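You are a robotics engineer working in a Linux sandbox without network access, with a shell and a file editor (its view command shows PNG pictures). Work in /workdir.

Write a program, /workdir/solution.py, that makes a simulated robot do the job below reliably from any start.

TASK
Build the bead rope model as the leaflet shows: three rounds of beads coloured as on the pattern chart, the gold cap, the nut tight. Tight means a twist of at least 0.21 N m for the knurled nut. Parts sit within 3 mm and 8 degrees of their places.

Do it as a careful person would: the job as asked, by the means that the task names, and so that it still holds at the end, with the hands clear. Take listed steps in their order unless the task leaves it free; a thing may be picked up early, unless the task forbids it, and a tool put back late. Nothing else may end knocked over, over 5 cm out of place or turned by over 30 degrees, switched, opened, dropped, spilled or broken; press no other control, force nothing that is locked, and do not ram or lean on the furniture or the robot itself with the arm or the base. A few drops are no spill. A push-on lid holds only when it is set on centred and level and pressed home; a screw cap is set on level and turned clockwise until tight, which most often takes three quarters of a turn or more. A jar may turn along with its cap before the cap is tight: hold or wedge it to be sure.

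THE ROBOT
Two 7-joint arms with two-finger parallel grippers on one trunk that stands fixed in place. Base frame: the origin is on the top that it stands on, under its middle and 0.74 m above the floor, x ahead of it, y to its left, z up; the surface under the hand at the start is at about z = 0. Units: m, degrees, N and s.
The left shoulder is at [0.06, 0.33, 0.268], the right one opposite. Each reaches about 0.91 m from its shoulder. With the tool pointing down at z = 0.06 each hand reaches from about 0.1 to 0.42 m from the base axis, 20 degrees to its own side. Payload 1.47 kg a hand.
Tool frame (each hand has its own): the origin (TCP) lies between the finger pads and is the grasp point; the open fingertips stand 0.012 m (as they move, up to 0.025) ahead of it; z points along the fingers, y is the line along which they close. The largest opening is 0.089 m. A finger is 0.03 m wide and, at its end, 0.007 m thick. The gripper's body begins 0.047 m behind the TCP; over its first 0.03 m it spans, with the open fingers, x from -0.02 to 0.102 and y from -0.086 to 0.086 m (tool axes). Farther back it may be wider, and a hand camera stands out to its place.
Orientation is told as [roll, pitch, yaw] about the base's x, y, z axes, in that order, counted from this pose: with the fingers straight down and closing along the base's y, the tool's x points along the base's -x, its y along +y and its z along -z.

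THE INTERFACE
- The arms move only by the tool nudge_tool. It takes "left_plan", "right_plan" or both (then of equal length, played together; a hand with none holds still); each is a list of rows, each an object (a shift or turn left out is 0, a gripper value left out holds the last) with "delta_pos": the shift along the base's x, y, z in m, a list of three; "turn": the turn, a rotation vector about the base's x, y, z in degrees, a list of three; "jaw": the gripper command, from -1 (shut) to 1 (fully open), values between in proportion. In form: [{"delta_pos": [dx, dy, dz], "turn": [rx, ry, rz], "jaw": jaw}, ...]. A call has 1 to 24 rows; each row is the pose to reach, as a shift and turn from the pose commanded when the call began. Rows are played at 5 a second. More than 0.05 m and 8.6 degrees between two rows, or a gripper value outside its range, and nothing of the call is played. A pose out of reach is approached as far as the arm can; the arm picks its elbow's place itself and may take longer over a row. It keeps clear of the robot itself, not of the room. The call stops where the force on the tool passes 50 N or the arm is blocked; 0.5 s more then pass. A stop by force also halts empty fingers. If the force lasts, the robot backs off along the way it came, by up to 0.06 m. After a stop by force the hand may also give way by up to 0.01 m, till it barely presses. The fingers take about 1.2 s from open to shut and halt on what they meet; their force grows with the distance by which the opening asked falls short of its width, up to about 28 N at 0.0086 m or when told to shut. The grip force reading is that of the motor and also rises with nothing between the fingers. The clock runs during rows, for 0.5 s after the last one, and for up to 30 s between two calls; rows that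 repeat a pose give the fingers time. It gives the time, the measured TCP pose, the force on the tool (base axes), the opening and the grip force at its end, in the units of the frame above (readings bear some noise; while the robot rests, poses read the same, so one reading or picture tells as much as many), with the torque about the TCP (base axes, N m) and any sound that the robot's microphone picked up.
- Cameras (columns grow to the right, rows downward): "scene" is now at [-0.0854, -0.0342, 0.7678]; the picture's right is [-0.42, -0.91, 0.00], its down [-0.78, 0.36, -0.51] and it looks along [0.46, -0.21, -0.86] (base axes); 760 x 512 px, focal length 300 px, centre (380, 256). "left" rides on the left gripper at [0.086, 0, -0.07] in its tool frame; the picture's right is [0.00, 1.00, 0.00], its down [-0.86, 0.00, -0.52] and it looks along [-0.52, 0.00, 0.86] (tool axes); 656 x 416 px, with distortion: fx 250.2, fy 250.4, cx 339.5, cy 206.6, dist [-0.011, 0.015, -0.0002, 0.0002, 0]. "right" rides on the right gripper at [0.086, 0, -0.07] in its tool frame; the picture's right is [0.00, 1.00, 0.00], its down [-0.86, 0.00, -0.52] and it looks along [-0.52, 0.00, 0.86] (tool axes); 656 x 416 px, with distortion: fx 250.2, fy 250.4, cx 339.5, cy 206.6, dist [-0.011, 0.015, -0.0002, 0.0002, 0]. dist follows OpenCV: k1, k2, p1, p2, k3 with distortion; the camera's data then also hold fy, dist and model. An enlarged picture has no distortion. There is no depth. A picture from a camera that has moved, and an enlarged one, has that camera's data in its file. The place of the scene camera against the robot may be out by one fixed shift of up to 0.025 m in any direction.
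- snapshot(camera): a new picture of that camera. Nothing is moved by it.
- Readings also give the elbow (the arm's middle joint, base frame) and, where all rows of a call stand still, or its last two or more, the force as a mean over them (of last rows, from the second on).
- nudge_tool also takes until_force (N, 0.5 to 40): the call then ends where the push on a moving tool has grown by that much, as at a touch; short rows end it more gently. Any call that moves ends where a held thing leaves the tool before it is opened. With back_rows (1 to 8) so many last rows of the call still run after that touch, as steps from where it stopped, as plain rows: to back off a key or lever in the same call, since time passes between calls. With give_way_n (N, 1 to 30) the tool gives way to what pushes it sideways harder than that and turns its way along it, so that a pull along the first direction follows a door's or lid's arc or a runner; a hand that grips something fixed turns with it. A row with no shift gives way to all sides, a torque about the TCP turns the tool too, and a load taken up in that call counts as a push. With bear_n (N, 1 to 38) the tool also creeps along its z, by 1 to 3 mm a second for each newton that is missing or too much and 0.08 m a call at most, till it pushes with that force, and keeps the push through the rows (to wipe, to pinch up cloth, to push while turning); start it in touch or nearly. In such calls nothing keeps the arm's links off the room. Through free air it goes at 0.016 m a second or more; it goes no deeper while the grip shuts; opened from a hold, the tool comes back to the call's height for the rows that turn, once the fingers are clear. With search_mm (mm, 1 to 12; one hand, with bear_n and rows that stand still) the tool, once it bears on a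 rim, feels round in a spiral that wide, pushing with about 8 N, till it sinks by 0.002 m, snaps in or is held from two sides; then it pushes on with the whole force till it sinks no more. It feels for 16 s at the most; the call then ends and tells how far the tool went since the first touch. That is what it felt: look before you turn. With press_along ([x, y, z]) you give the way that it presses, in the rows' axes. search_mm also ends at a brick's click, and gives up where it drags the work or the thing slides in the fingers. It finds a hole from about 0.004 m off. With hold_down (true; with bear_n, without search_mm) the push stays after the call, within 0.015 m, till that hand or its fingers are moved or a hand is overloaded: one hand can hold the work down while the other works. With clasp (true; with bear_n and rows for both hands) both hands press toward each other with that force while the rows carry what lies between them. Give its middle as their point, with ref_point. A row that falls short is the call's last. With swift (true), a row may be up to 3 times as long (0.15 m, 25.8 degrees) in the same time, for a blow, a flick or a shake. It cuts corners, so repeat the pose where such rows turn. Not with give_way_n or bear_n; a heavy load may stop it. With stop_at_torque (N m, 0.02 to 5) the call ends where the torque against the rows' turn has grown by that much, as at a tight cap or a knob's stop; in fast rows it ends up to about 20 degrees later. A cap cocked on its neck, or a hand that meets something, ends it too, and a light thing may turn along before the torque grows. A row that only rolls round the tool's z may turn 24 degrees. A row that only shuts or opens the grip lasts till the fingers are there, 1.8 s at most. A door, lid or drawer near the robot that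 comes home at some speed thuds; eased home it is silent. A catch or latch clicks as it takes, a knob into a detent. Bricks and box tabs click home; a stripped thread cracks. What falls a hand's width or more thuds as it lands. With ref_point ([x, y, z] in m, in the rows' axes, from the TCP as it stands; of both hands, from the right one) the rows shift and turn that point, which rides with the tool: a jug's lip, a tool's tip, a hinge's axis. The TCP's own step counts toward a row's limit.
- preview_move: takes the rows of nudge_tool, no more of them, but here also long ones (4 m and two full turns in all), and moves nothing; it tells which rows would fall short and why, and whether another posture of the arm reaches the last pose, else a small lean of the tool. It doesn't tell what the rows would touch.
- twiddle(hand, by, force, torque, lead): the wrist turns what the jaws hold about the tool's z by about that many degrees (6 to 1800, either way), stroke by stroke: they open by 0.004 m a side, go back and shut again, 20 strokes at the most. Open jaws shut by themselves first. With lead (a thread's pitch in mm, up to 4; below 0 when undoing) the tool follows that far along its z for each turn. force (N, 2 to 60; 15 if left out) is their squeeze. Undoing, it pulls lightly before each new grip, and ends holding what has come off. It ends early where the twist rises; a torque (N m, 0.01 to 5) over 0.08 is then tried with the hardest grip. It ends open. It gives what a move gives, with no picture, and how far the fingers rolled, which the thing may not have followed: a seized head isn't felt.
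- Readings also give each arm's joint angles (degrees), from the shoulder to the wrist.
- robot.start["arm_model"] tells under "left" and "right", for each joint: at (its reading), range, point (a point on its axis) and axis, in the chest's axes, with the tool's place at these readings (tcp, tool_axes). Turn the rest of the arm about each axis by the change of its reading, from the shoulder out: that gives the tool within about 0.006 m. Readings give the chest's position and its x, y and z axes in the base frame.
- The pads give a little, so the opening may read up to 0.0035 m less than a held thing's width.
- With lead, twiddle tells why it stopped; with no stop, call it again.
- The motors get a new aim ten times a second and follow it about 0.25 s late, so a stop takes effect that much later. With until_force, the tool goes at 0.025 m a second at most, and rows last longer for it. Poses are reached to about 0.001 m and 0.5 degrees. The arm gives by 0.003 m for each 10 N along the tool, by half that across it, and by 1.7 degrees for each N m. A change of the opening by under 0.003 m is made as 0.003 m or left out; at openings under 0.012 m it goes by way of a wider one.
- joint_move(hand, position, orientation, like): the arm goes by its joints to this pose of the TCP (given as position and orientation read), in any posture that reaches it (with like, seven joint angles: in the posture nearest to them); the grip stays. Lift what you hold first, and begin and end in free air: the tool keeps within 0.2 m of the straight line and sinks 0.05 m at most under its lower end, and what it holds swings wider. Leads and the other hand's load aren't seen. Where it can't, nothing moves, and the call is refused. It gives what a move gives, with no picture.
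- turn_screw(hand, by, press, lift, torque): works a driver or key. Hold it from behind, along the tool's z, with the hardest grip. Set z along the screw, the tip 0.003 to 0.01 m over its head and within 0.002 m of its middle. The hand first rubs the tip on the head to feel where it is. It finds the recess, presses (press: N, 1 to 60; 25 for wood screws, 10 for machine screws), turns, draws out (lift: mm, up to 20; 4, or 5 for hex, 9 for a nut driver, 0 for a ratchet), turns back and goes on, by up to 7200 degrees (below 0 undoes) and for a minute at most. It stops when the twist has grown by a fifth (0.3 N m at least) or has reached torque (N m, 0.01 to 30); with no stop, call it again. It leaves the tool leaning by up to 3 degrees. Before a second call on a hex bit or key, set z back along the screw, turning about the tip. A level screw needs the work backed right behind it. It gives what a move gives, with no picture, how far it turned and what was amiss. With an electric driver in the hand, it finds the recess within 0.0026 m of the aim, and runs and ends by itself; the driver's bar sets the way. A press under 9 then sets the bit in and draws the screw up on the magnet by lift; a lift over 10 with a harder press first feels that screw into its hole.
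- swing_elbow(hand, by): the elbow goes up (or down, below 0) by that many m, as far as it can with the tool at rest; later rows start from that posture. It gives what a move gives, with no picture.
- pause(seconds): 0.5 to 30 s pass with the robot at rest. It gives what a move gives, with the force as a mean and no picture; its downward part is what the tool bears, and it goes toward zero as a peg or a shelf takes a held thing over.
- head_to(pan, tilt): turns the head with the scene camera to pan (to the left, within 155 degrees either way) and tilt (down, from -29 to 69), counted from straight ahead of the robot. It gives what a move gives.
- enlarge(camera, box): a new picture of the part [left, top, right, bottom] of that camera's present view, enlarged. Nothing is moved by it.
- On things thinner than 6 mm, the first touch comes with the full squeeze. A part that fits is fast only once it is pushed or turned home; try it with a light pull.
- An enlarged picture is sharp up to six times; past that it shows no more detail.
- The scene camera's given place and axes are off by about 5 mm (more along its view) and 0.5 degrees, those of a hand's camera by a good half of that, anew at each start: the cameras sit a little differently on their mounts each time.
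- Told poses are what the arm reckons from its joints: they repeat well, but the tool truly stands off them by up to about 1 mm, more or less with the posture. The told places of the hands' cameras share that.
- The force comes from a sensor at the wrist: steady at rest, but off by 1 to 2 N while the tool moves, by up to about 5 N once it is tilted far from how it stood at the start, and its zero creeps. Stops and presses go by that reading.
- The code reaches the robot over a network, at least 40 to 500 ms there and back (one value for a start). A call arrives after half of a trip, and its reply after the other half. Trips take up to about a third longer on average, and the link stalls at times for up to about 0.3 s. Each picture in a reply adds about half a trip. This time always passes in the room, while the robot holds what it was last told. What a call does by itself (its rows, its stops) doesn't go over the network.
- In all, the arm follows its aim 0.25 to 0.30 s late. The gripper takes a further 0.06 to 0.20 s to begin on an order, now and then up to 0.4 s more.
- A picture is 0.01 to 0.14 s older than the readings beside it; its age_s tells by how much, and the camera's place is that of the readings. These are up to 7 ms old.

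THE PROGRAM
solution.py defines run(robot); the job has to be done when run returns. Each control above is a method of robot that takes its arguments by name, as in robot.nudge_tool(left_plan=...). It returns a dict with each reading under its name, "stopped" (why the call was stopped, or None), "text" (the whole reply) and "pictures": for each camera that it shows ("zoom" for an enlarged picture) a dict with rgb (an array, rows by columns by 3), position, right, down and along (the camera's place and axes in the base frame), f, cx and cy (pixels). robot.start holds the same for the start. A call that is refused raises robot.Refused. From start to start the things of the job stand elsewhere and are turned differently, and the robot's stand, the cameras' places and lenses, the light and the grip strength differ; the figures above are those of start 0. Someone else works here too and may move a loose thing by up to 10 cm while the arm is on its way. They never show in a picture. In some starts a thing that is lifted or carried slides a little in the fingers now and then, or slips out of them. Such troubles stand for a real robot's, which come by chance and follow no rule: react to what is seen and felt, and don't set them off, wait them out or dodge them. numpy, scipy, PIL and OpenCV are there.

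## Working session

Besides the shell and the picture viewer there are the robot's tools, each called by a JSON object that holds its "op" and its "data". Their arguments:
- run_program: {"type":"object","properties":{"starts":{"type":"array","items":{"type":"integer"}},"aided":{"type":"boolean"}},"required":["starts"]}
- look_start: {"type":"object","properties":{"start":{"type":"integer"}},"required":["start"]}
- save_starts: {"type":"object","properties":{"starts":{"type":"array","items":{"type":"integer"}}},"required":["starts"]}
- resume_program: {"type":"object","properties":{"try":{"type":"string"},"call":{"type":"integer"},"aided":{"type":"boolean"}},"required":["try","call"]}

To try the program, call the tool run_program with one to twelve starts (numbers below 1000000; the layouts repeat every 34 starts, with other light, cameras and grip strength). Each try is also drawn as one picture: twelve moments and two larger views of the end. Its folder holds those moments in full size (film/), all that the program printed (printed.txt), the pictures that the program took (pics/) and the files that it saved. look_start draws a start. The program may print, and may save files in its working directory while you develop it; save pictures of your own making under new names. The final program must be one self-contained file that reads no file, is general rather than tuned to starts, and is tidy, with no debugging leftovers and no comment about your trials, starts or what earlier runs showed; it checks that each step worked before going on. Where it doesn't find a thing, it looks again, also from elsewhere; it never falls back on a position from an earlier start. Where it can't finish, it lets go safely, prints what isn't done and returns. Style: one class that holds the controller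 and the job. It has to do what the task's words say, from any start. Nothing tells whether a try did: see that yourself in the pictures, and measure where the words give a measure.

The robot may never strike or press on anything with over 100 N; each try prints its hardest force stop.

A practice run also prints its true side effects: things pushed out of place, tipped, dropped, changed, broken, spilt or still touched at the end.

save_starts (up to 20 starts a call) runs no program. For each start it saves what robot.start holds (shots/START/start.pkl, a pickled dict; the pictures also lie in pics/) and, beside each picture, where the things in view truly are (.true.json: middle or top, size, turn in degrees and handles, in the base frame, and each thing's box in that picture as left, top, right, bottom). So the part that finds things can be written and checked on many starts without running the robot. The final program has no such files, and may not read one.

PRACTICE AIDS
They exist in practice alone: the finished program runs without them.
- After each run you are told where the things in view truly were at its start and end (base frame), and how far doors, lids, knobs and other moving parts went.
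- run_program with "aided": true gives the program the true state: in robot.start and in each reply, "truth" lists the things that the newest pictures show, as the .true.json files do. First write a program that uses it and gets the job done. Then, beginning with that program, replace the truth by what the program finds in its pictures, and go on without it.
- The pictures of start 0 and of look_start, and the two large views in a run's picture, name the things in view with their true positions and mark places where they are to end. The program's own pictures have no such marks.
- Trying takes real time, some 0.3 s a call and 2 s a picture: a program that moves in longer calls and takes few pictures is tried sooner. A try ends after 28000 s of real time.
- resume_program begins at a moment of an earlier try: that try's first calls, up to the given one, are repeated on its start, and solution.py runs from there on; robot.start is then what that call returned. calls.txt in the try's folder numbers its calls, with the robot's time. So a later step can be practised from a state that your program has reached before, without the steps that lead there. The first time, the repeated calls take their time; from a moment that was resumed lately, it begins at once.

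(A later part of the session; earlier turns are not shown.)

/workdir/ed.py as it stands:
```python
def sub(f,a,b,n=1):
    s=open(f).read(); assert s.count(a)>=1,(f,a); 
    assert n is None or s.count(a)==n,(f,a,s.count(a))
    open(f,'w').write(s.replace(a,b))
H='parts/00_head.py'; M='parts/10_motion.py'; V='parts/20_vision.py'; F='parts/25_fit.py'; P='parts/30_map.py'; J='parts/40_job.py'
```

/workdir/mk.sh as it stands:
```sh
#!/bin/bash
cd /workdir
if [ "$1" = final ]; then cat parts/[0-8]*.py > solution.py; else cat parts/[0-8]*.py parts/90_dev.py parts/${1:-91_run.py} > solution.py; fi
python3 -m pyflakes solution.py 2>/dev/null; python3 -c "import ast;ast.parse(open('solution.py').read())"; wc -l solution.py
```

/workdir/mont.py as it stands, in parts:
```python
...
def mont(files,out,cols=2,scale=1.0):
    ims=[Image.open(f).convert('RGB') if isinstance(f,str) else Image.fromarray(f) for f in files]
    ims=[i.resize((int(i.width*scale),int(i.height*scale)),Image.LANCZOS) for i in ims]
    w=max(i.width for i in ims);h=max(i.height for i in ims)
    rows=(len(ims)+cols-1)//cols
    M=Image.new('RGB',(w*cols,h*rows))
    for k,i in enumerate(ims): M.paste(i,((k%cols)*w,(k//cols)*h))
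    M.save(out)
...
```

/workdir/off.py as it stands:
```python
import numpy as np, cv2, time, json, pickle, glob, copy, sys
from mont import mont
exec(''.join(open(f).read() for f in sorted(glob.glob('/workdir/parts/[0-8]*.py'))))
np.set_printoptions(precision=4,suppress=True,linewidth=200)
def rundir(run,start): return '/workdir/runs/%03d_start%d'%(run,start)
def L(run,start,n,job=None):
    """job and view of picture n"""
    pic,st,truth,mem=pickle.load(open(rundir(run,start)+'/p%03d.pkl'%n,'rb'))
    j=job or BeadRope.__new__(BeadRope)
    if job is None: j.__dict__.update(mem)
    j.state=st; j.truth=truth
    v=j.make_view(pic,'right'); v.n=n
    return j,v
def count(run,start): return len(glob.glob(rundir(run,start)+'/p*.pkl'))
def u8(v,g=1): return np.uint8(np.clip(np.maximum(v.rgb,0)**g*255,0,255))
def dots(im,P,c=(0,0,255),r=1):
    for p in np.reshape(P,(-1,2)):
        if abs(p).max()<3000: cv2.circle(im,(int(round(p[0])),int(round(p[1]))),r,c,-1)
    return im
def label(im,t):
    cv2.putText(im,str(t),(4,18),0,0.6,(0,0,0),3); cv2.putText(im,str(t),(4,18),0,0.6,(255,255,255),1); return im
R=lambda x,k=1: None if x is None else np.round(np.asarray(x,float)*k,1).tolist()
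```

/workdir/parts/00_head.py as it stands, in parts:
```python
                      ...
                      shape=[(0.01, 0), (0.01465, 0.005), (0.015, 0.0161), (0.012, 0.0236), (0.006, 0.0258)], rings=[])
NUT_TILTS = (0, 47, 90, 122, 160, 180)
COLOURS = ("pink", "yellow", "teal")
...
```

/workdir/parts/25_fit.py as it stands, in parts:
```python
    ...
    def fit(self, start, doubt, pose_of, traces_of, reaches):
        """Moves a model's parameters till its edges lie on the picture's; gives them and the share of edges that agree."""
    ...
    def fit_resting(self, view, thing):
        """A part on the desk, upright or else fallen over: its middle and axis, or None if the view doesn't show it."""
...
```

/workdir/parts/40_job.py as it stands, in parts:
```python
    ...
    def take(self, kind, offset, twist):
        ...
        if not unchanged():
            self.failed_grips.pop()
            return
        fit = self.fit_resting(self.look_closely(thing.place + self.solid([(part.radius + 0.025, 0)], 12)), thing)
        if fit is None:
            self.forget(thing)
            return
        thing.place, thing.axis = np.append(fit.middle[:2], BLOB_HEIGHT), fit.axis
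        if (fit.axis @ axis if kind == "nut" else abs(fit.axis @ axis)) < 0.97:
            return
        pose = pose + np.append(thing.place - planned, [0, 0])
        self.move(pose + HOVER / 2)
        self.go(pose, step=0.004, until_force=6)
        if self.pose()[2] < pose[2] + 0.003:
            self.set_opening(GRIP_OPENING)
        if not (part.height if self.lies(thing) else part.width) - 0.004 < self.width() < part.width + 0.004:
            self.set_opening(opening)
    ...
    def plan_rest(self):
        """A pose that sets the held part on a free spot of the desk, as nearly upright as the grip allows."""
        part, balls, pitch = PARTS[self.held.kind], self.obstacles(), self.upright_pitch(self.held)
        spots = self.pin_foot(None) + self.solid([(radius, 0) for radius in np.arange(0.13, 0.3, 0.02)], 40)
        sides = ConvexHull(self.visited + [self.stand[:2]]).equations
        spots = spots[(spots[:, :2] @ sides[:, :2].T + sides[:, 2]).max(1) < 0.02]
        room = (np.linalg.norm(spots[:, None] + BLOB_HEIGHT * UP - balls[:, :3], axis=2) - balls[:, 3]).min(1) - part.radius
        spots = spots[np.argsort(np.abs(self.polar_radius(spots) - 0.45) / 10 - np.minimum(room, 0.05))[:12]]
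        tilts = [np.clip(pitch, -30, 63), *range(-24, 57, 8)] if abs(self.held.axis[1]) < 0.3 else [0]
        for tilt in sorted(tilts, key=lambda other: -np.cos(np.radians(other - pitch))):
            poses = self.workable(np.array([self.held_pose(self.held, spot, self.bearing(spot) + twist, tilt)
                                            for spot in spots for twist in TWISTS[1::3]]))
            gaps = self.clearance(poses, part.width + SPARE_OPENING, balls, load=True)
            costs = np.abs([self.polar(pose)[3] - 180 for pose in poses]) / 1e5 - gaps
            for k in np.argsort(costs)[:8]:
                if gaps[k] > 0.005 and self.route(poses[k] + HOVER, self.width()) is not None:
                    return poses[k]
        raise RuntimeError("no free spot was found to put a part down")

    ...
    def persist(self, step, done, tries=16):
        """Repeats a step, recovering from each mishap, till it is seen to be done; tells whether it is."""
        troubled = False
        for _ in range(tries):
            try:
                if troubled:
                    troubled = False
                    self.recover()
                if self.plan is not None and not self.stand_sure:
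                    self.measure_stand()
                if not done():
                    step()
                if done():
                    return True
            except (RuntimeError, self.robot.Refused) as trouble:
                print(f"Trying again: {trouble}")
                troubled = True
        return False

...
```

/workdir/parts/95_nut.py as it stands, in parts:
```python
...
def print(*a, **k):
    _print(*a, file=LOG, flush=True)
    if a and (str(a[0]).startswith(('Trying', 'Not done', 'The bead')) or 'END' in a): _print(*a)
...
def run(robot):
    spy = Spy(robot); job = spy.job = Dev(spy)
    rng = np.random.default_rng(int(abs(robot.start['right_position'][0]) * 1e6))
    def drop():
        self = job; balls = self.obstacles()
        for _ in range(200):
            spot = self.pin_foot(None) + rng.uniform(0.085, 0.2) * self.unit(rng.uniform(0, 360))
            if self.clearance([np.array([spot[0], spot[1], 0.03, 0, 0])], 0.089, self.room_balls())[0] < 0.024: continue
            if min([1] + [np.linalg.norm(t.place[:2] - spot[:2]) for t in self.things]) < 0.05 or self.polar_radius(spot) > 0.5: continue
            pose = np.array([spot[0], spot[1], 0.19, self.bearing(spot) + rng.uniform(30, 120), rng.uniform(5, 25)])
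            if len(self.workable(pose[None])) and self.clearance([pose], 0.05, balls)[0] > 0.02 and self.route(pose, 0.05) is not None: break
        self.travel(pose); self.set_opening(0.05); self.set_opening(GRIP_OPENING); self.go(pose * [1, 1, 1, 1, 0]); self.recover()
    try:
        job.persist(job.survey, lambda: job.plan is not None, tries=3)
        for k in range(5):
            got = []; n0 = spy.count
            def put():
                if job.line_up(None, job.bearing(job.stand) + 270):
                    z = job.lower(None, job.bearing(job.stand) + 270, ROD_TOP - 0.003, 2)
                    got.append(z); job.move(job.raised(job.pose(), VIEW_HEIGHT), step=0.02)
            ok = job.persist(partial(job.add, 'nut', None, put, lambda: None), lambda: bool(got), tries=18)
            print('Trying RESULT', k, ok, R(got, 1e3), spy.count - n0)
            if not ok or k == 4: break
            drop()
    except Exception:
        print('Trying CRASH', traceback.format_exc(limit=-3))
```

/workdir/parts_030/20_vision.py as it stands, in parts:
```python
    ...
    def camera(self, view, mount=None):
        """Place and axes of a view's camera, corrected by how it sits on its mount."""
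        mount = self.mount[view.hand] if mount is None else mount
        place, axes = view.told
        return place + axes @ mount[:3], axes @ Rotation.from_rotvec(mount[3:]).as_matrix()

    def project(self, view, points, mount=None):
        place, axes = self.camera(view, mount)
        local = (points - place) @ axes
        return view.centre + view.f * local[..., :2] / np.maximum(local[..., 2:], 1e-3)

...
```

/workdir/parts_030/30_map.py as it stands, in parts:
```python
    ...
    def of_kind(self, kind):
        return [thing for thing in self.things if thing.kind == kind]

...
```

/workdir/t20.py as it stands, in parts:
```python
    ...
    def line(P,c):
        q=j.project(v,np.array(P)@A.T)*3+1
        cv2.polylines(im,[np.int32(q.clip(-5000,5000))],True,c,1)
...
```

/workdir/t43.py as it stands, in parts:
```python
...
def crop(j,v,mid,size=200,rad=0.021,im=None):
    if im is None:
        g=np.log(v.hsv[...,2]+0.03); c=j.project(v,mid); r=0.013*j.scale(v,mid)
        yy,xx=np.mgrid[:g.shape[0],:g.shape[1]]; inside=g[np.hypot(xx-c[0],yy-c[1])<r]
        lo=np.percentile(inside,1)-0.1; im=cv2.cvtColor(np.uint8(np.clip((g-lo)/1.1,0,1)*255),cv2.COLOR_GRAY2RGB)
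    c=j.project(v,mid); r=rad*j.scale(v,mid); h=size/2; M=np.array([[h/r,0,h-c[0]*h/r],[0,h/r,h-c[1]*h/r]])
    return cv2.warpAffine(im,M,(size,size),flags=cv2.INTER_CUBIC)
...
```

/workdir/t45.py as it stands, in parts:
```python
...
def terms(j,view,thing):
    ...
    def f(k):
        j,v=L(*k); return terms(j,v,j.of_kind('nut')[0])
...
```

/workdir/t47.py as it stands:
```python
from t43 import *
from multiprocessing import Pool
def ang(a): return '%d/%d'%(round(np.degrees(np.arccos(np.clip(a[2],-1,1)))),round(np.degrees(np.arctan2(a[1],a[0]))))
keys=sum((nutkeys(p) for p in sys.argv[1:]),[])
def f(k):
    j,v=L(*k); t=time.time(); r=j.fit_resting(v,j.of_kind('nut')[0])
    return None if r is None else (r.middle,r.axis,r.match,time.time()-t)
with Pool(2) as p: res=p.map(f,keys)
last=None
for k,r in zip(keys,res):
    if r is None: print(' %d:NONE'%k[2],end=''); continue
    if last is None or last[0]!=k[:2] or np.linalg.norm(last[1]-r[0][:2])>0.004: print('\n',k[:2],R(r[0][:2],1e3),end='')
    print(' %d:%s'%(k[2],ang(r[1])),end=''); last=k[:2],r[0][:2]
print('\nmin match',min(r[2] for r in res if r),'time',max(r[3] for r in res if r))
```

```bash
cd /workdir; for s in 41 70; do echo == $s; n=$(grep -n "RESULT" runs/031_start$s/log.txt | tail -2 | head -1 | cut -d: -f1); tail -n +$n runs/031_start$s/log.txt | grep -v " take (0.04" | cut -c1-130 | head -44; done; echo; grep "fit_stand\|RESULT\|lower" runs/031_start72/log.txt | cut -c1-100 | tail -32
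```

```text
== 41
Trying RESULT 1 True [131.7] 30
 207.6 REPLY nudge_tool None None | right_position: [0.3155, -0.2884, 0.1893] / right_wrist_force: [0.6, 0.2, -0.4] / right_mean f
 213.4 c147 p34 recover (19, [458.8, -252.7, -46.4])
 233.8 c162 p40 look_round (20, [458.8, -252.7, -46.4])
 233.8 c162 p40 plan_grip ('nut', [292.0, -443.3], [180.0, 0.0], [0.36, 0.19], 0.0)
 249.2 c173 p43 fit_resting (0.38, [-6.2, -0.3], [0.8, 0.2, -0.5])
 249.2 c173 p43 plan_grip ('nut', [288.3, -445.2], [221.0, -15.0], [0.19, 0.19], 0.0)
 257.9 c181 p46 fit_resting (0.37, [-3.7, -2.4], [0.8, 0.2, -0.5])
 265.6 c185 p46 take (0.0293, [-7.2, 0.0, 18.0])
 265.6 c185 p46 plan_rest ([359.1, -451.7, 25.6], [272.3, 63.0], 106.8, [9.6, -0.0, 2.9])
 277.0 REPLY nudge_tool stopped in row 11 (right hand): the force on the tool changed by as much as was asked; the None | right_po
 279.9 c193 p46 put_down (20, [458.8, -252.7, -46.4])
 279.9 c193 p46 plan_grip ('nut', [363.6, -439.7], [180.0, 0.0], [0.19, 0.19], 0.0)
 291.7 c203 p49 fit_resting (0.36, [-4.5, -1.8], [0.1, 0.7, 0.7])
 291.7 c203 p49 plan_grip ('nut', [363.1, -438.6], [277.6, -15.0], [0.19, 0.19], 0.0)
 301.4 c211 p52 fit_resting (0.36, [-1.7, -6.0], [0.4, 0.6, 0.7])
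 301.4 c211 p52 plan_grip ('nut', [363.2, -438.6], [180.0, 2.0], [0.19, 0.19], 0.0)
 311.2 c219 p55 fit_resting (0.36, [-3.4, -2.7], [0.1, 0.7, 0.7])
 311.2 c219 p55 plan_grip ('nut', [362.9, -438.4], [180.0, -2.0], [0.19, 0.19], 0.0)
 318.7 c227 p58 fit_resting (0.37, [-4.3, -2.4], [0.1, 0.7, 0.7])
 326.2 c231 p58 take (0.0313, [5.0, 0.0, 20.3])
 326.2 c231 p58 plan_rest ([537.5, -507.7, 31.3], [180.0, 0.0], -12.4, [-1.5, -7.3, -6.7])
 335.1 REPLY nudge_tool stopped in row 11 (right hand): the force on the tool changed by as much as was asked; the None | right_po
 337.9 c238 p58 put_down (20, [458.8, -252.7, -46.4])
 337.9 c238 p58 plan_grip ('nut', [542.5, -509.8], [180.0, 0.0], [0.19, 0.19], 0.0)
 344.4 c246 p61 fit_resting (0.37, [-4.6, -2.1], [0.4, 0.6, 0.7])
 344.4 c246 p61 plan_grip ('nut', [545.2, -512.5], [255.3, -15.0], [0.19, 0.19], 0.0)
 353.6 c254 p64 fit_resting (0.36, [-4.1, -4.3], [0.1, 0.7, 0.7])
 353.6 c254 p64 plan_grip ('nut', [545.7, -513.3], [180.0, -2.0], [0.19, 0.19], 0.0)
 362.8 c262 p67 fit_resting (0.37, [-4.6, -1.8], [0.4, 0.6, 0.7])
 362.8 c262 p67 plan_grip ('nut', [545.4, -512.5], [180.0, 2.0], [0.19, 0.19], 0.0)
 370.3 c270 p70 fit_resting (0.36, [-4.9, -3.0], [0.4, 0.6, 0.7])
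 378.1 c274 p70 take (0.0313, [-5.0, -0.0, 20.4])
 378.1 c274 p70 plan_rest ([546.9, -511.2, 31.4], [180.0, 0.0], 15.7, [1.9, -7.1, -6.8])
 386.1 REPLY nudge_tool stopped in row 11 (right hand): the force on the tool changed by as much as was asked; the None | right_po
 389.0 c281 p70 put_down (20, [458.8, -252.7, -46.4])
 389.0 c281 p70 plan_grip ('nut', [541.8, -509.5], [180.0, 0.0], [0.19, 0.19], 0.0)
 395.3 c289 p73 fit_resting (0.36, [-4.6, -2.1], [0.4, 0.6, 0.7])
 395.3 c289 p73 plan_grip ('nut', [542.2, -510.7], [255.3, -15.0], [0.19, 0.19], 0.0)
 404.6 c297 p76 fit_resting (0.36, [-4.1, -3.4], [0.6, 0.4, 0.7])
 404.6 c297 p76 plan_grip ('nut', [543.0, -510.5], [180.0, -2.0], [0.19, 0.19], 0.0)
 413.9 c305 p79 fit_resting (0.37, [-4.9, -2.1], [0.4, 0.6, 0.7])
 413.9 c305 p79 plan_grip ('nut', [542.3, -510.9], [180.0, 2.0], [0.19, 0.19], 0.0)
 421.4 c313 p82 fit_resting (0.37, [-4.6, -2.1], [0.5, 0.5, 0.7])
== 70
Trying RESULT 0 True [131.8] 25
  96.8 REPLY nudge_tool None None | right_position: [0.4063, -0.1953, 0.1908] / right_wrist_force: [-0.2, 0.2, -0.3] / right_mean 
 101.9 c83 p22 recover (19, [480.1, -145.5, -45.3])
 119.4 c98 p28 look_round (20, [480.1, -145.5, -45.3])
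 119.4 c98 p28 plan_grip ('nut', [429.7, -371.4], [180.0, 0.0], [0.36, 0.19], 0.0)
 131.6 c108 p31 fit_resting (0.35, [-4.8, -3.6], [0.6, 0.6, -0.5])
 131.6 c108 p31 plan_grip ('nut', [427.0, -373.5], [233.3, -15.0], [0.19, 0.19], 0.0)
 138.7 c116 p34 fit_resting (0.37, [-4.5, -3.6], [0.5, 0.7, -0.5])
 145.6 c120 p34 take (0.0313, [-6.8, -0.0, 18.5])
 145.6 c120 p34 plan_rest ([457.9, -307.0, 25.4], [271.9, 63.0], 107.0, [9.5, -1.2, 2.9])
 154.7 REPLY nudge_tool stopped in row 11 (right hand): the force on the tool changed by as much as was asked; the None | right_po
 157.3 c127 p34 put_down (20, [480.1, -145.5, -45.3])
 157.3 c127 p34 plan_grip ('nut', [457.2, -293.7], [180.0, 0.0], [0.19, 0.19], 0.0)
 166.2 c136 p37 fit_resting (0.35, [-2.9, -2.3], [-0.4, 0.6, 0.7])
 166.2 c136 p37 plan_grip ('nut', [454.9, -294.1], [293.2, -15.0], [0.19, 0.19], 0.0)
 174.6 c144 p40 fit_resting (0.37, [-0.3, -4.6], [-0.1, 0.7, 0.7])
 174.6 c144 p40 plan_grip ('nut', [455.2, -294.5], [180.0, 2.0], [0.19, 0.19], 0.0)
 183.1 c152 p43 fit_resting (0.36, [-3.7, -1.1], [0.6, -0.6, -0.5])
 183.1 c152 p43 plan_grip ('nut', [453.9, -292.7], [127.9, -15.0], [0.19, 0.19], 0.0)
 190.1 c160 p46 fit_resting (0.39, [-2.4, -0.3], [-0.3, 0.7, 0.7])
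 190.1 c160 p46 plan_grip ('nut', [454.6, -293.8], [180.0, -2.0], [0.19, 0.19], 0.0)
 197.1 c168 p49 fit_resting (0.36, [-2.7, -2.3], [-0.3, 0.7, 0.7])
 203.8 c172 p49 take (0.0316, [4.9, 0.0, 20.8])
 203.8 c172 p49 plan_rest ([475.2, -375.0, 31.8], [180.0, 0.0], -18.9, [-2.3, -7.0, -6.8])
 211.3 REPLY nudge_tool stopped in row 11 (right hand): the force on the tool changed by as much as was asked; the None | right_po
 213.8 c179 p49 put_down (20, [480.1, -145.5, -45.3])
 213.8 c179 p49 plan_grip ('nut', [480.5, -375.7], [180.0, 0.0], [0.19, 0.19], 0.0)
 218.7 c187 p52 fit_resting (0.35, [-3.6, -2.3], [-0.2, 0.7, 0.7])
 218.7 c187 p52 plan_grip ('nut', [481.1, -376.8], [288.8, -15.0], [0.19, 0.19], 0.0)
 226.9 c195 p55 fit_resting (0.36, [-1.2, -5.8], [0.1, 0.7, 0.7])
 226.9 c195 p55 plan_grip ('nut', [481.0, -377.2], [180.0, -2.0], [0.19, 0.19], 0.0)
 235.3 c203 p58 fit_resting (0.35, [-3.7, -2.7], [-0.2, 0.7, 0.7])
 235.3 c203 p58 plan_grip ('nut', [481.2, -377.0], [180.0, 2.0], [0.19, 0.19], 0.0)
 241.1 c211 p61 fit_resting (0.35, [-3.3, -3.0], [-0.2, 0.7, 0.7])
 247.5 c215 p61 take (0.0313, [-4.5, -0.0, 20.3])
 247.5 c215 p61 plan_rest ([484.6, -376.0, 31.3], [180.0, 0.0], -18.4, [-2.3, -6.9, -6.9])
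 254.5 REPLY nudge_tool stopped in row 11 (right hand): the force on the tool changed by as much as was asked; the None | right_po
 256.9 c222 p61 put_down (20, [480.1, -145.5, -45.3])
 256.9 c222 p61 plan_grip ('nut', [480.2, -375.7], [180.0, 0.0], [0.19, 0.19], 0.0)
 261.8 c230 p64 fit_resting (0.36, [-3.6, -1.0], [0.5, -0.7, -0.5])
 261.8 c230 p64 plan_grip ('nut', [479.1, -375.2], [131.4, -15.0], [0.19, 0.19], 0.0)
 268.6 c238 p67 fit_resting (0.38, [-2.9, 0.4], [-0.2, 0.7, 0.7])
 268.6 c238 p67 plan_grip ('nut', [480.0, -376.1], [288.7, -15.0], [0.19, 0.19], 0.0)
 278.2 c246 p70 fit_resting (0.36, [-0.9, -5.2], [-0.5, 0.6, 0.7])

 108.8 c78 p22 fit_stand [475.8, -298.1, -19.8]
 117.4 c86 p23 fit_stand [475.7, -298.4, -19.8]
 120.7 c88 p23 lower (None, [132.0, 131.8], [0.2, 0.3, -0.1])
Trying RESULT 0 True [131.8] 47
 288.3 c204 p46 fit_stand [469.6, -299.4, -19.9]
 292.9 c210 p48 fit_stand [469.3, -299.5, -20.0]
 299.0 c216 p50 fit_stand [469.2, -299.1, -20.0]
 304.7 c221 p51 fit_stand [469.6, -299.5, -20.0]
 313.7 c229 p52 fit_stand [469.4, -299.4, -20.0]
 318.0 c232 p52 lower (None, [132.0, 131.8], [-0.2, 0.0, -0.3])
Trying RESULT 1 True [131.8] 132
 389.8 c283 p63 fit_stand [461.8, -298.5, -20.0]
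 394.6 c289 p65 fit_stand [461.8, -298.6, -20.0]
 400.6 c295 p67 fit_stand [461.9, -298.4, -20.0]
 406.4 c300 p68 fit_stand [462.1, -298.2, -19.9]
 414.9 c308 p69 fit_stand [461.7, -298.4, -20.0]
 421.6 c313 p69 lower (None, [132.0, 131.7], [0.2, 0.4, 0.2])
Trying RESULT 2 True [131.7] 69
 471.0 c346 p74 fit_stand [454.2, -299.1, -20.0]
 475.7 c352 p76 fit_stand [454.2, -299.1, -20.0]
 481.8 c358 p78 fit_stand [454.3, -299.0, -20.0]
 487.4 c363 p79 fit_stand [454.3, -299.1, -20.0]
 492.9 c368 p80 fit_stand [454.3, -299.4, -19.9]
 499.5 c373 p80 lower (None, [132.0, 131.7], [0.9, 2.2, -1.2])
Trying RESULT 3 True [131.7] 48
 643.5 c474 p103 fit_stand [448.3, -300.5, -20.1]
 648.2 c480 p105 fit_stand [448.5, -300.6, -20.1]
 654.3 c486 p107 fit_stand [448.3, -300.5, -20.1]
 660.0 c491 p108 fit_stand [448.3, -300.7, -20.0]
 666.5 c497 p109 fit_stand [448.4, -300.6, -20.0]
 673.1 c502 p109 lower (None, [132.0, 131.8], [0.4, -1.2, -1.8])
Trying RESULT 4 True [131.8] 119
```

```bash
cd /workdir; cat > t48.py <<'EOF'
from t43 import *
from t45 import terms
ims=[]
def ang(a): return '%3d/%4d'%(round(np.degrees(np.arccos(np.clip(a[2],-1,1)))),round(np.degrees(np.arctan2(a[1],a[0]))))
for k in [(31,41,n) for n in (49,52,55,61,64,67,73,76)]+[(31,70,n) for n in (37,40,43,46,52,55,64,67)]:
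    j,v=L(*k); th=j.of_kind('nut')[0]; f=j.fit_resting(v,th); r=terms(j,v,th)
    o,h,kn=r[:,0],np.clip(r[:,1]-0.15,0,0.3),r[:,2]
    e=j.camera(v)[0]-f.middle; e/=np.linalg.norm(e)
    print(k,ang(f.axis),'eye',ang(e),'o',ang(r[o.argmax(),6:]),'%.3f'%o.max(),'k',ang(r[kn.argmax(),6:]),'%.2f'%kn.max(),'| all',ang(r[(o+0.2*kn).argmax(),6:]),ang(r[(o+0.5*kn).argmax(),6:]))
    im=u8(v,0.5); cv2.line(im,tuple(np.int32(j.project(v,f.middle))),tuple(np.int32(j.project(v,f.middle+0.015*f.axis))),(255,0,0),1)
    ims.append(label(crop(j,v,f.middle,im=im),'%d %d'%(k[1],k[2])))
mont(ims,'v/a.png',8,1)
EOF
rm -f v/a.png; python3 t48.py
```

```text
(31, 41, 49)  47/  80 eye  31/ -21 o  96/ 104 0.377 k  48/  76 0.56 | all  48/  76  48/  76
(31, 41, 52)  47/  56 eye  43/  80 o  32/  75 0.376 k 104/-123 0.24 | all  56/  68  56/  68
(31, 41, 55)  47/  80 eye  30/ -20 o  96/ 104 0.377 k  48/  76 0.54 | all  64/  81  64/  81
(31, 41, 61)  47/  56 eye  30/ -20 o 136/ 116 0.375 k  56/  68 0.51 | all  56/  68  56/  68
(31, 41, 64)  47/  80 eye  43/  56 o  32/  60 0.374 k 104/-139 0.20 | all  56/  58  56/  49
(31, 41, 67)  47/  56 eye  30/ -22 o  56/  68 0.377 k  64/  72 0.52 | all  56/  68  56/  68
(31, 41, 73)  47/  56 eye  31/ -20 o 144/-152 0.375 k  56/  58 0.51 | all  48/  55  56/  58
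(31, 41, 76)  47/  32 eye  42/  56 o  48/  55 0.374 k  56/  39 0.28 | all  56/  39  56/  39
(31, 70, 37)  47/ 120 eye  31/   4 o  64/ 126 0.380 k  64/ 126 0.62 | all  64/ 126  64/ 126
(31, 70, 40)  47/  96 eye  42/ 120 o  48/ 120 0.378 k  56/ 107 0.26 | all  56/ 107  56/ 107
(31, 70, 43) 122/ -48 eye  30/   3 o  64/ 126 0.379 k  64/ 126 0.61 | all  64/ 126  64/ 126
(31, 70, 46)  47/ 112 eye  41/ -49 o  48/ 109 0.379 k  56/ 117 0.70 | all  48/ 109  48/ 109
(31, 70, 52)  47/ 104 eye  30/  -7 o  88/ 128 0.375 k  64/ 108 0.60 | all  64/ 117  64/ 117
(31, 70, 55)  47/  80 eye  42/ 103 o  48/  98 0.378 k  56/  88 0.25 | all  56/  97  56/  97
(31, 70, 64) 122/ -56 eye  31/  -8 o  64/ 117 0.375 k  72/ 109 0.61 | all  64/ 117  64/ 117
(31, 70, 67)  47/ 104 eye  41/ -57 o  48/ 109 0.371 k  56/ 107 0.75 | all  48/ 109  56/ 107
```

View /workdir/v/a.png

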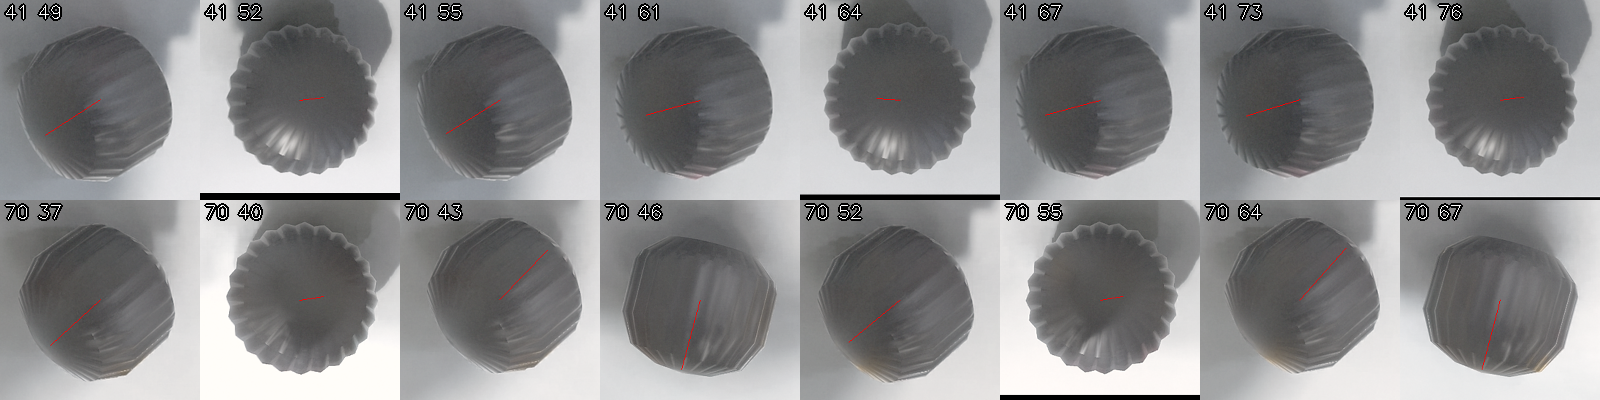

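```bash
cd /workdir; python3 - <<'EOF'
from ed import *
sub(H,"NUT_TILTS = (0, 47, 90, 122, 160, 180)","NUT_TILTS = (0, 52, 90, 122, 160, 180)")
sub(J,"else abs(fit.axis @ axis)) < 0.97:","else abs(fit.axis @ axis)) < 0.92:")
sub(J,"if abs(self.held.axis[1]) < 0.3 else [0]","if abs(self.held.axis[1]) < 0.5 else [0]")
sub('parts/95_nut.py',"ROD_TOP - 0.003, 2)","ROD_TOP - 0.001, 3)")
sub('parts/95_nut.py',"tries=18)","tries=14)")
EOF
OMP_NUM_THREADS=1 python3 t47.py 'runs/031_start*' | cut -c1-200; n=$(grep -n "RESULT 2" runs/031_start53/log.txt | cut -d: -f1); tail -n +$n runs/031_start53/log.txt | head -8 | cut -c1-200
```

```text
 (31, 37) [607.9, -320.9] 18:0/0
 (31, 37) [316.1, -114.7] 24:0/0
 (31, 37) [506.6, -188.8] 30:160/-160 33:160/-152
 (31, 37) [552.3, -357.3] 36:160/-120 39:160/-104
 (31, 37) [587.1, -258.8] 42:90/96 45:90/104
 (31, 37) [539.0, -219.8] 48:90/104 51:90/104
 (31, 37) [588.9, -261.1] 54:0/0
 (31, 37) [248.7, -251.5] 65:0/0
 (31, 37) [467.7, -291.7] 71:0/0
 (31, 41) [713.8, -607.8] 25:0/0
 (31, 41) [445.6, -351.3] 31:0/0
 (31, 41) [288.3, -445.2] 43:122/16 46:122/16
 (31, 41) [363.0, -438.6] 49:52/80 52:52/64 55:52/80 58:52/80
 (31, 41) [545.4, -512.8] 61:52/64 64:52/72 67:52/64 70:52/64 73:52/56 76:52/40 79:52/56 82:52/48
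 (31, 41) [535.3, -491.1] 85:52/56 88:52/48 91:52/56 94:52/56
 (31, 52) [403.7, -424.4] 18:0/0
 (31, 52) [518.4, -165.7] 24:90/104 27:90/104
 (31, 52) [460.3, -514.9] 30:90/128 33:90/128
 (31, 52) [535.7, -468.5] 36:0/0
 (31, 52) [411.3, -126.8] 47:0/0
 (31, 52) [450.2, -448.0] 58:90/112 61:90/112
 (31, 52) [459.0, -480.8] 65:90/72 68:90/72
 (31, 52) [396.0, -481.0] 71:0/0
 (31, 52) [467.7, -199.6] 82:90/136 85:90/-48 88:90/-48
 (31, 52) [488.6, -489.8] 92:90/88 95:90/88
 (31, 52) [432.2, -497.7] 98:0/0
 (31, 53) [603.3, -501.3] 18:0/0
 (31, 53) [306.9, -21.8] 30:90/168 33:90/168
 (31, 53) [364.8, -312.1] 44:90/-176 47:90/-176
 (31, 53) [355.4, -367.7] 51:0/0
 (31, 53) [279.9, -193.9] 62:0/0
 (31, 68) [662.5, -616.8] 18:0/0
 (31, 68) [292.6, -308.2] 24:0/0
 (31, 68) [458.3, -492.9] 36:0/0
 (31, 68) [398.0, -303.3] 48:180/0 51:180/0
 (31, 68) [437.3, -396.4] 54:122/144 57:122/144 60:52/136 63:52/128 66:52/136 69:52/136
 (31, 68) [345.4, -358.9] 73:90/-88 76:90/-88
 (31, 68) [439.0, -396.7] 79:0/0
 (31, 68) [419.9, -450.5] 90:180/0 93:180/0
 (31, 68) [432.7, -396.5] 96:90/136 99:90/144
 (31, 68) [445.2, -456.7] 102:0/0
 (31, 69) [420.9, -375.2] 24:0/0
 (31, 69) [524.6, -300.6] 42:0/0
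 (31, 69) [537.3, -73.2] 60:122/136 63:122/136 66:122/144
 (31, 69) [495.9, -286.1] 70:122/24 73:122/24
 (31, 69) [366.6, -309.2] 76:52/112 79:52/96
 (31, 69) [547.2, -249.7] 82:0/0
 (31, 69) [182.6, 24.2] 105:180/0 108:180/0
 (31, 69) [357.8, -316.9] 111:90/96 114:90/96
 (31, 69) [360.6, -312.6] 117:0/0
 (31, 69) [221.4, -188.8] 128:180/0 131:180/0
 (31, 69) [492.4, -240.0] 134:90/160 137:90/160
 (31, 69) [489.8, -238.7] 140:0/0
 (31, 70) [479.3, -381.8] 19:0/0
 (31, 70) [427.0, -373.5] 31:122/48 34:122/56
 (31, 70) [455.2, -294.1] 37:52/120 40:52/104 43:52/120 46:52/112 49:52/120
 (31, 70) [481.0, -376.8] 52:52/112 55:52/120 58:52/112 61:52/112 64:52/112 67:52/104 70:52/120 73:52/112 76:52/112 79:52/112 82:52/104
 (31, 72) [211.2, -304.4] 18:0/0
 (31, 72) [433.0, -564.7] 21:0/0
 (31, 72) [498.9, -103.1] 33:90/80 36:90/80
 (31, 72) [429.6, -584.3] 39:90/176 42:90/176
 (31, 72) [390.3, -555.8] 45:0/0
 (31, 72) [347.1, -355.9] 62:0/0
 (31, 72) [380.3, -248.2] 73:0/0
 (31, 72) [344.9, -616.6] 90:180/0 93:180/0
 (31, 72) [412.7, -583.2] 96:90/-128 99:90/-128
 (31, 72) [409.1, -585.0] 102:0/0
min match 0.32184955 time 0.9339733123779297
Trying RESULT 2 True [131.7] 51
 367.0 REPLY nudge_tool None None | right_position: [0.3041, -0.0145, 0.1897] / right_wrist_force: [-0.9, 0.6, 0.1] / right_mean force: [-0.8, 0.43, -0.02] / right_gripper_width: 0.05 / heard: thud
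 369.6 REPLY nudge_tool None None | right_position: [0.3041, -0.0136, 0.1903] / right_wrist_force: [-0.8, 0.2, 0.2] / right_gripper_width: 0.01 / heard: thud, thud
 372.0 c311 p70 recover (19, [391.1, -67.4, -49.4])
 498.4 c416 p106 look_round (19, [391.1, -67.4, -49.4])
 498.4 c416 p106 plan_grip NONE
Trying again: no nut part was found within reach
 500.4 c418 p107 recover (19, [391.1, -67.4, -49.4])
```

```bash
cd /workdir; python3 - <<'EOF'
from ed import *
sub(J,'''        troubled = False
        for _ in range(tries):
''','''        troubles, troubled = [], False
        for _ in range(tries):
''')
sub(J,'''                print(f"Trying again: {trouble}")
                troubled = True
''','''                troubles, troubled = troubles + [str(trouble)], True
                if troubles.count(str(trouble)) > 5:
                    break
                print(f"Trying again: {trouble}")
''')
EOF
cat slips.py; python3 slips.py | tail -50; ./mk.sh 95_nut.py
```

```text
import glob,re,sys,numpy as np,pickle
for f in sorted(glob.glob('runs/*_start*/log.txt')):
    if int(f[5:8])<int(sys.argv[1]): continue
    L=open(f).read().split('\n'); take=None; st=None; grip=None
    for i,l in enumerate(L):
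        m=re.search(r'^ *([\d.]+) .* take \(',l)
        if m: take=float(m.group(1))
        m=re.search(r"plan_grip \('(\w+)', \[([-\d.]+), ([-\d.]+)",l)
        if m: grip=m.groups()
        m=re.search(r'fit_stand \[([-\d.]+), ([-\d.]+)',l)
        if m: st=np.array([float(m.group(1)),float(m.group(2))])/1e3
        if 'held thing left' in l and take and grip and st is not None:
            p=np.array(eval(re.search(r'right_position: (\[.*?\])',l).group(1)))
            g=np.array(grip[1:],float)/1e3
            print(f[5:16],grip[0],'t %.0f dt %.1f'%(float(l.split()[0]),float(l.split()[0])-take),'z %.2f'%p[2],'from grip %.3f'%np.linalg.norm(p[:2]-g),'to stand %.3f'%np.linalg.norm(p[:2]-st), l.split('heard')[1][:20] if 'heard' in l else '')
1718 solution.pyTraceback (most recent call last):
  File "/workdir/slips.py", line 3, in <module>
    if int(f[5:8])<int(sys.argv[1]): continue
                       ~~~~~~~~^^^
IndexError: list index out of range
```

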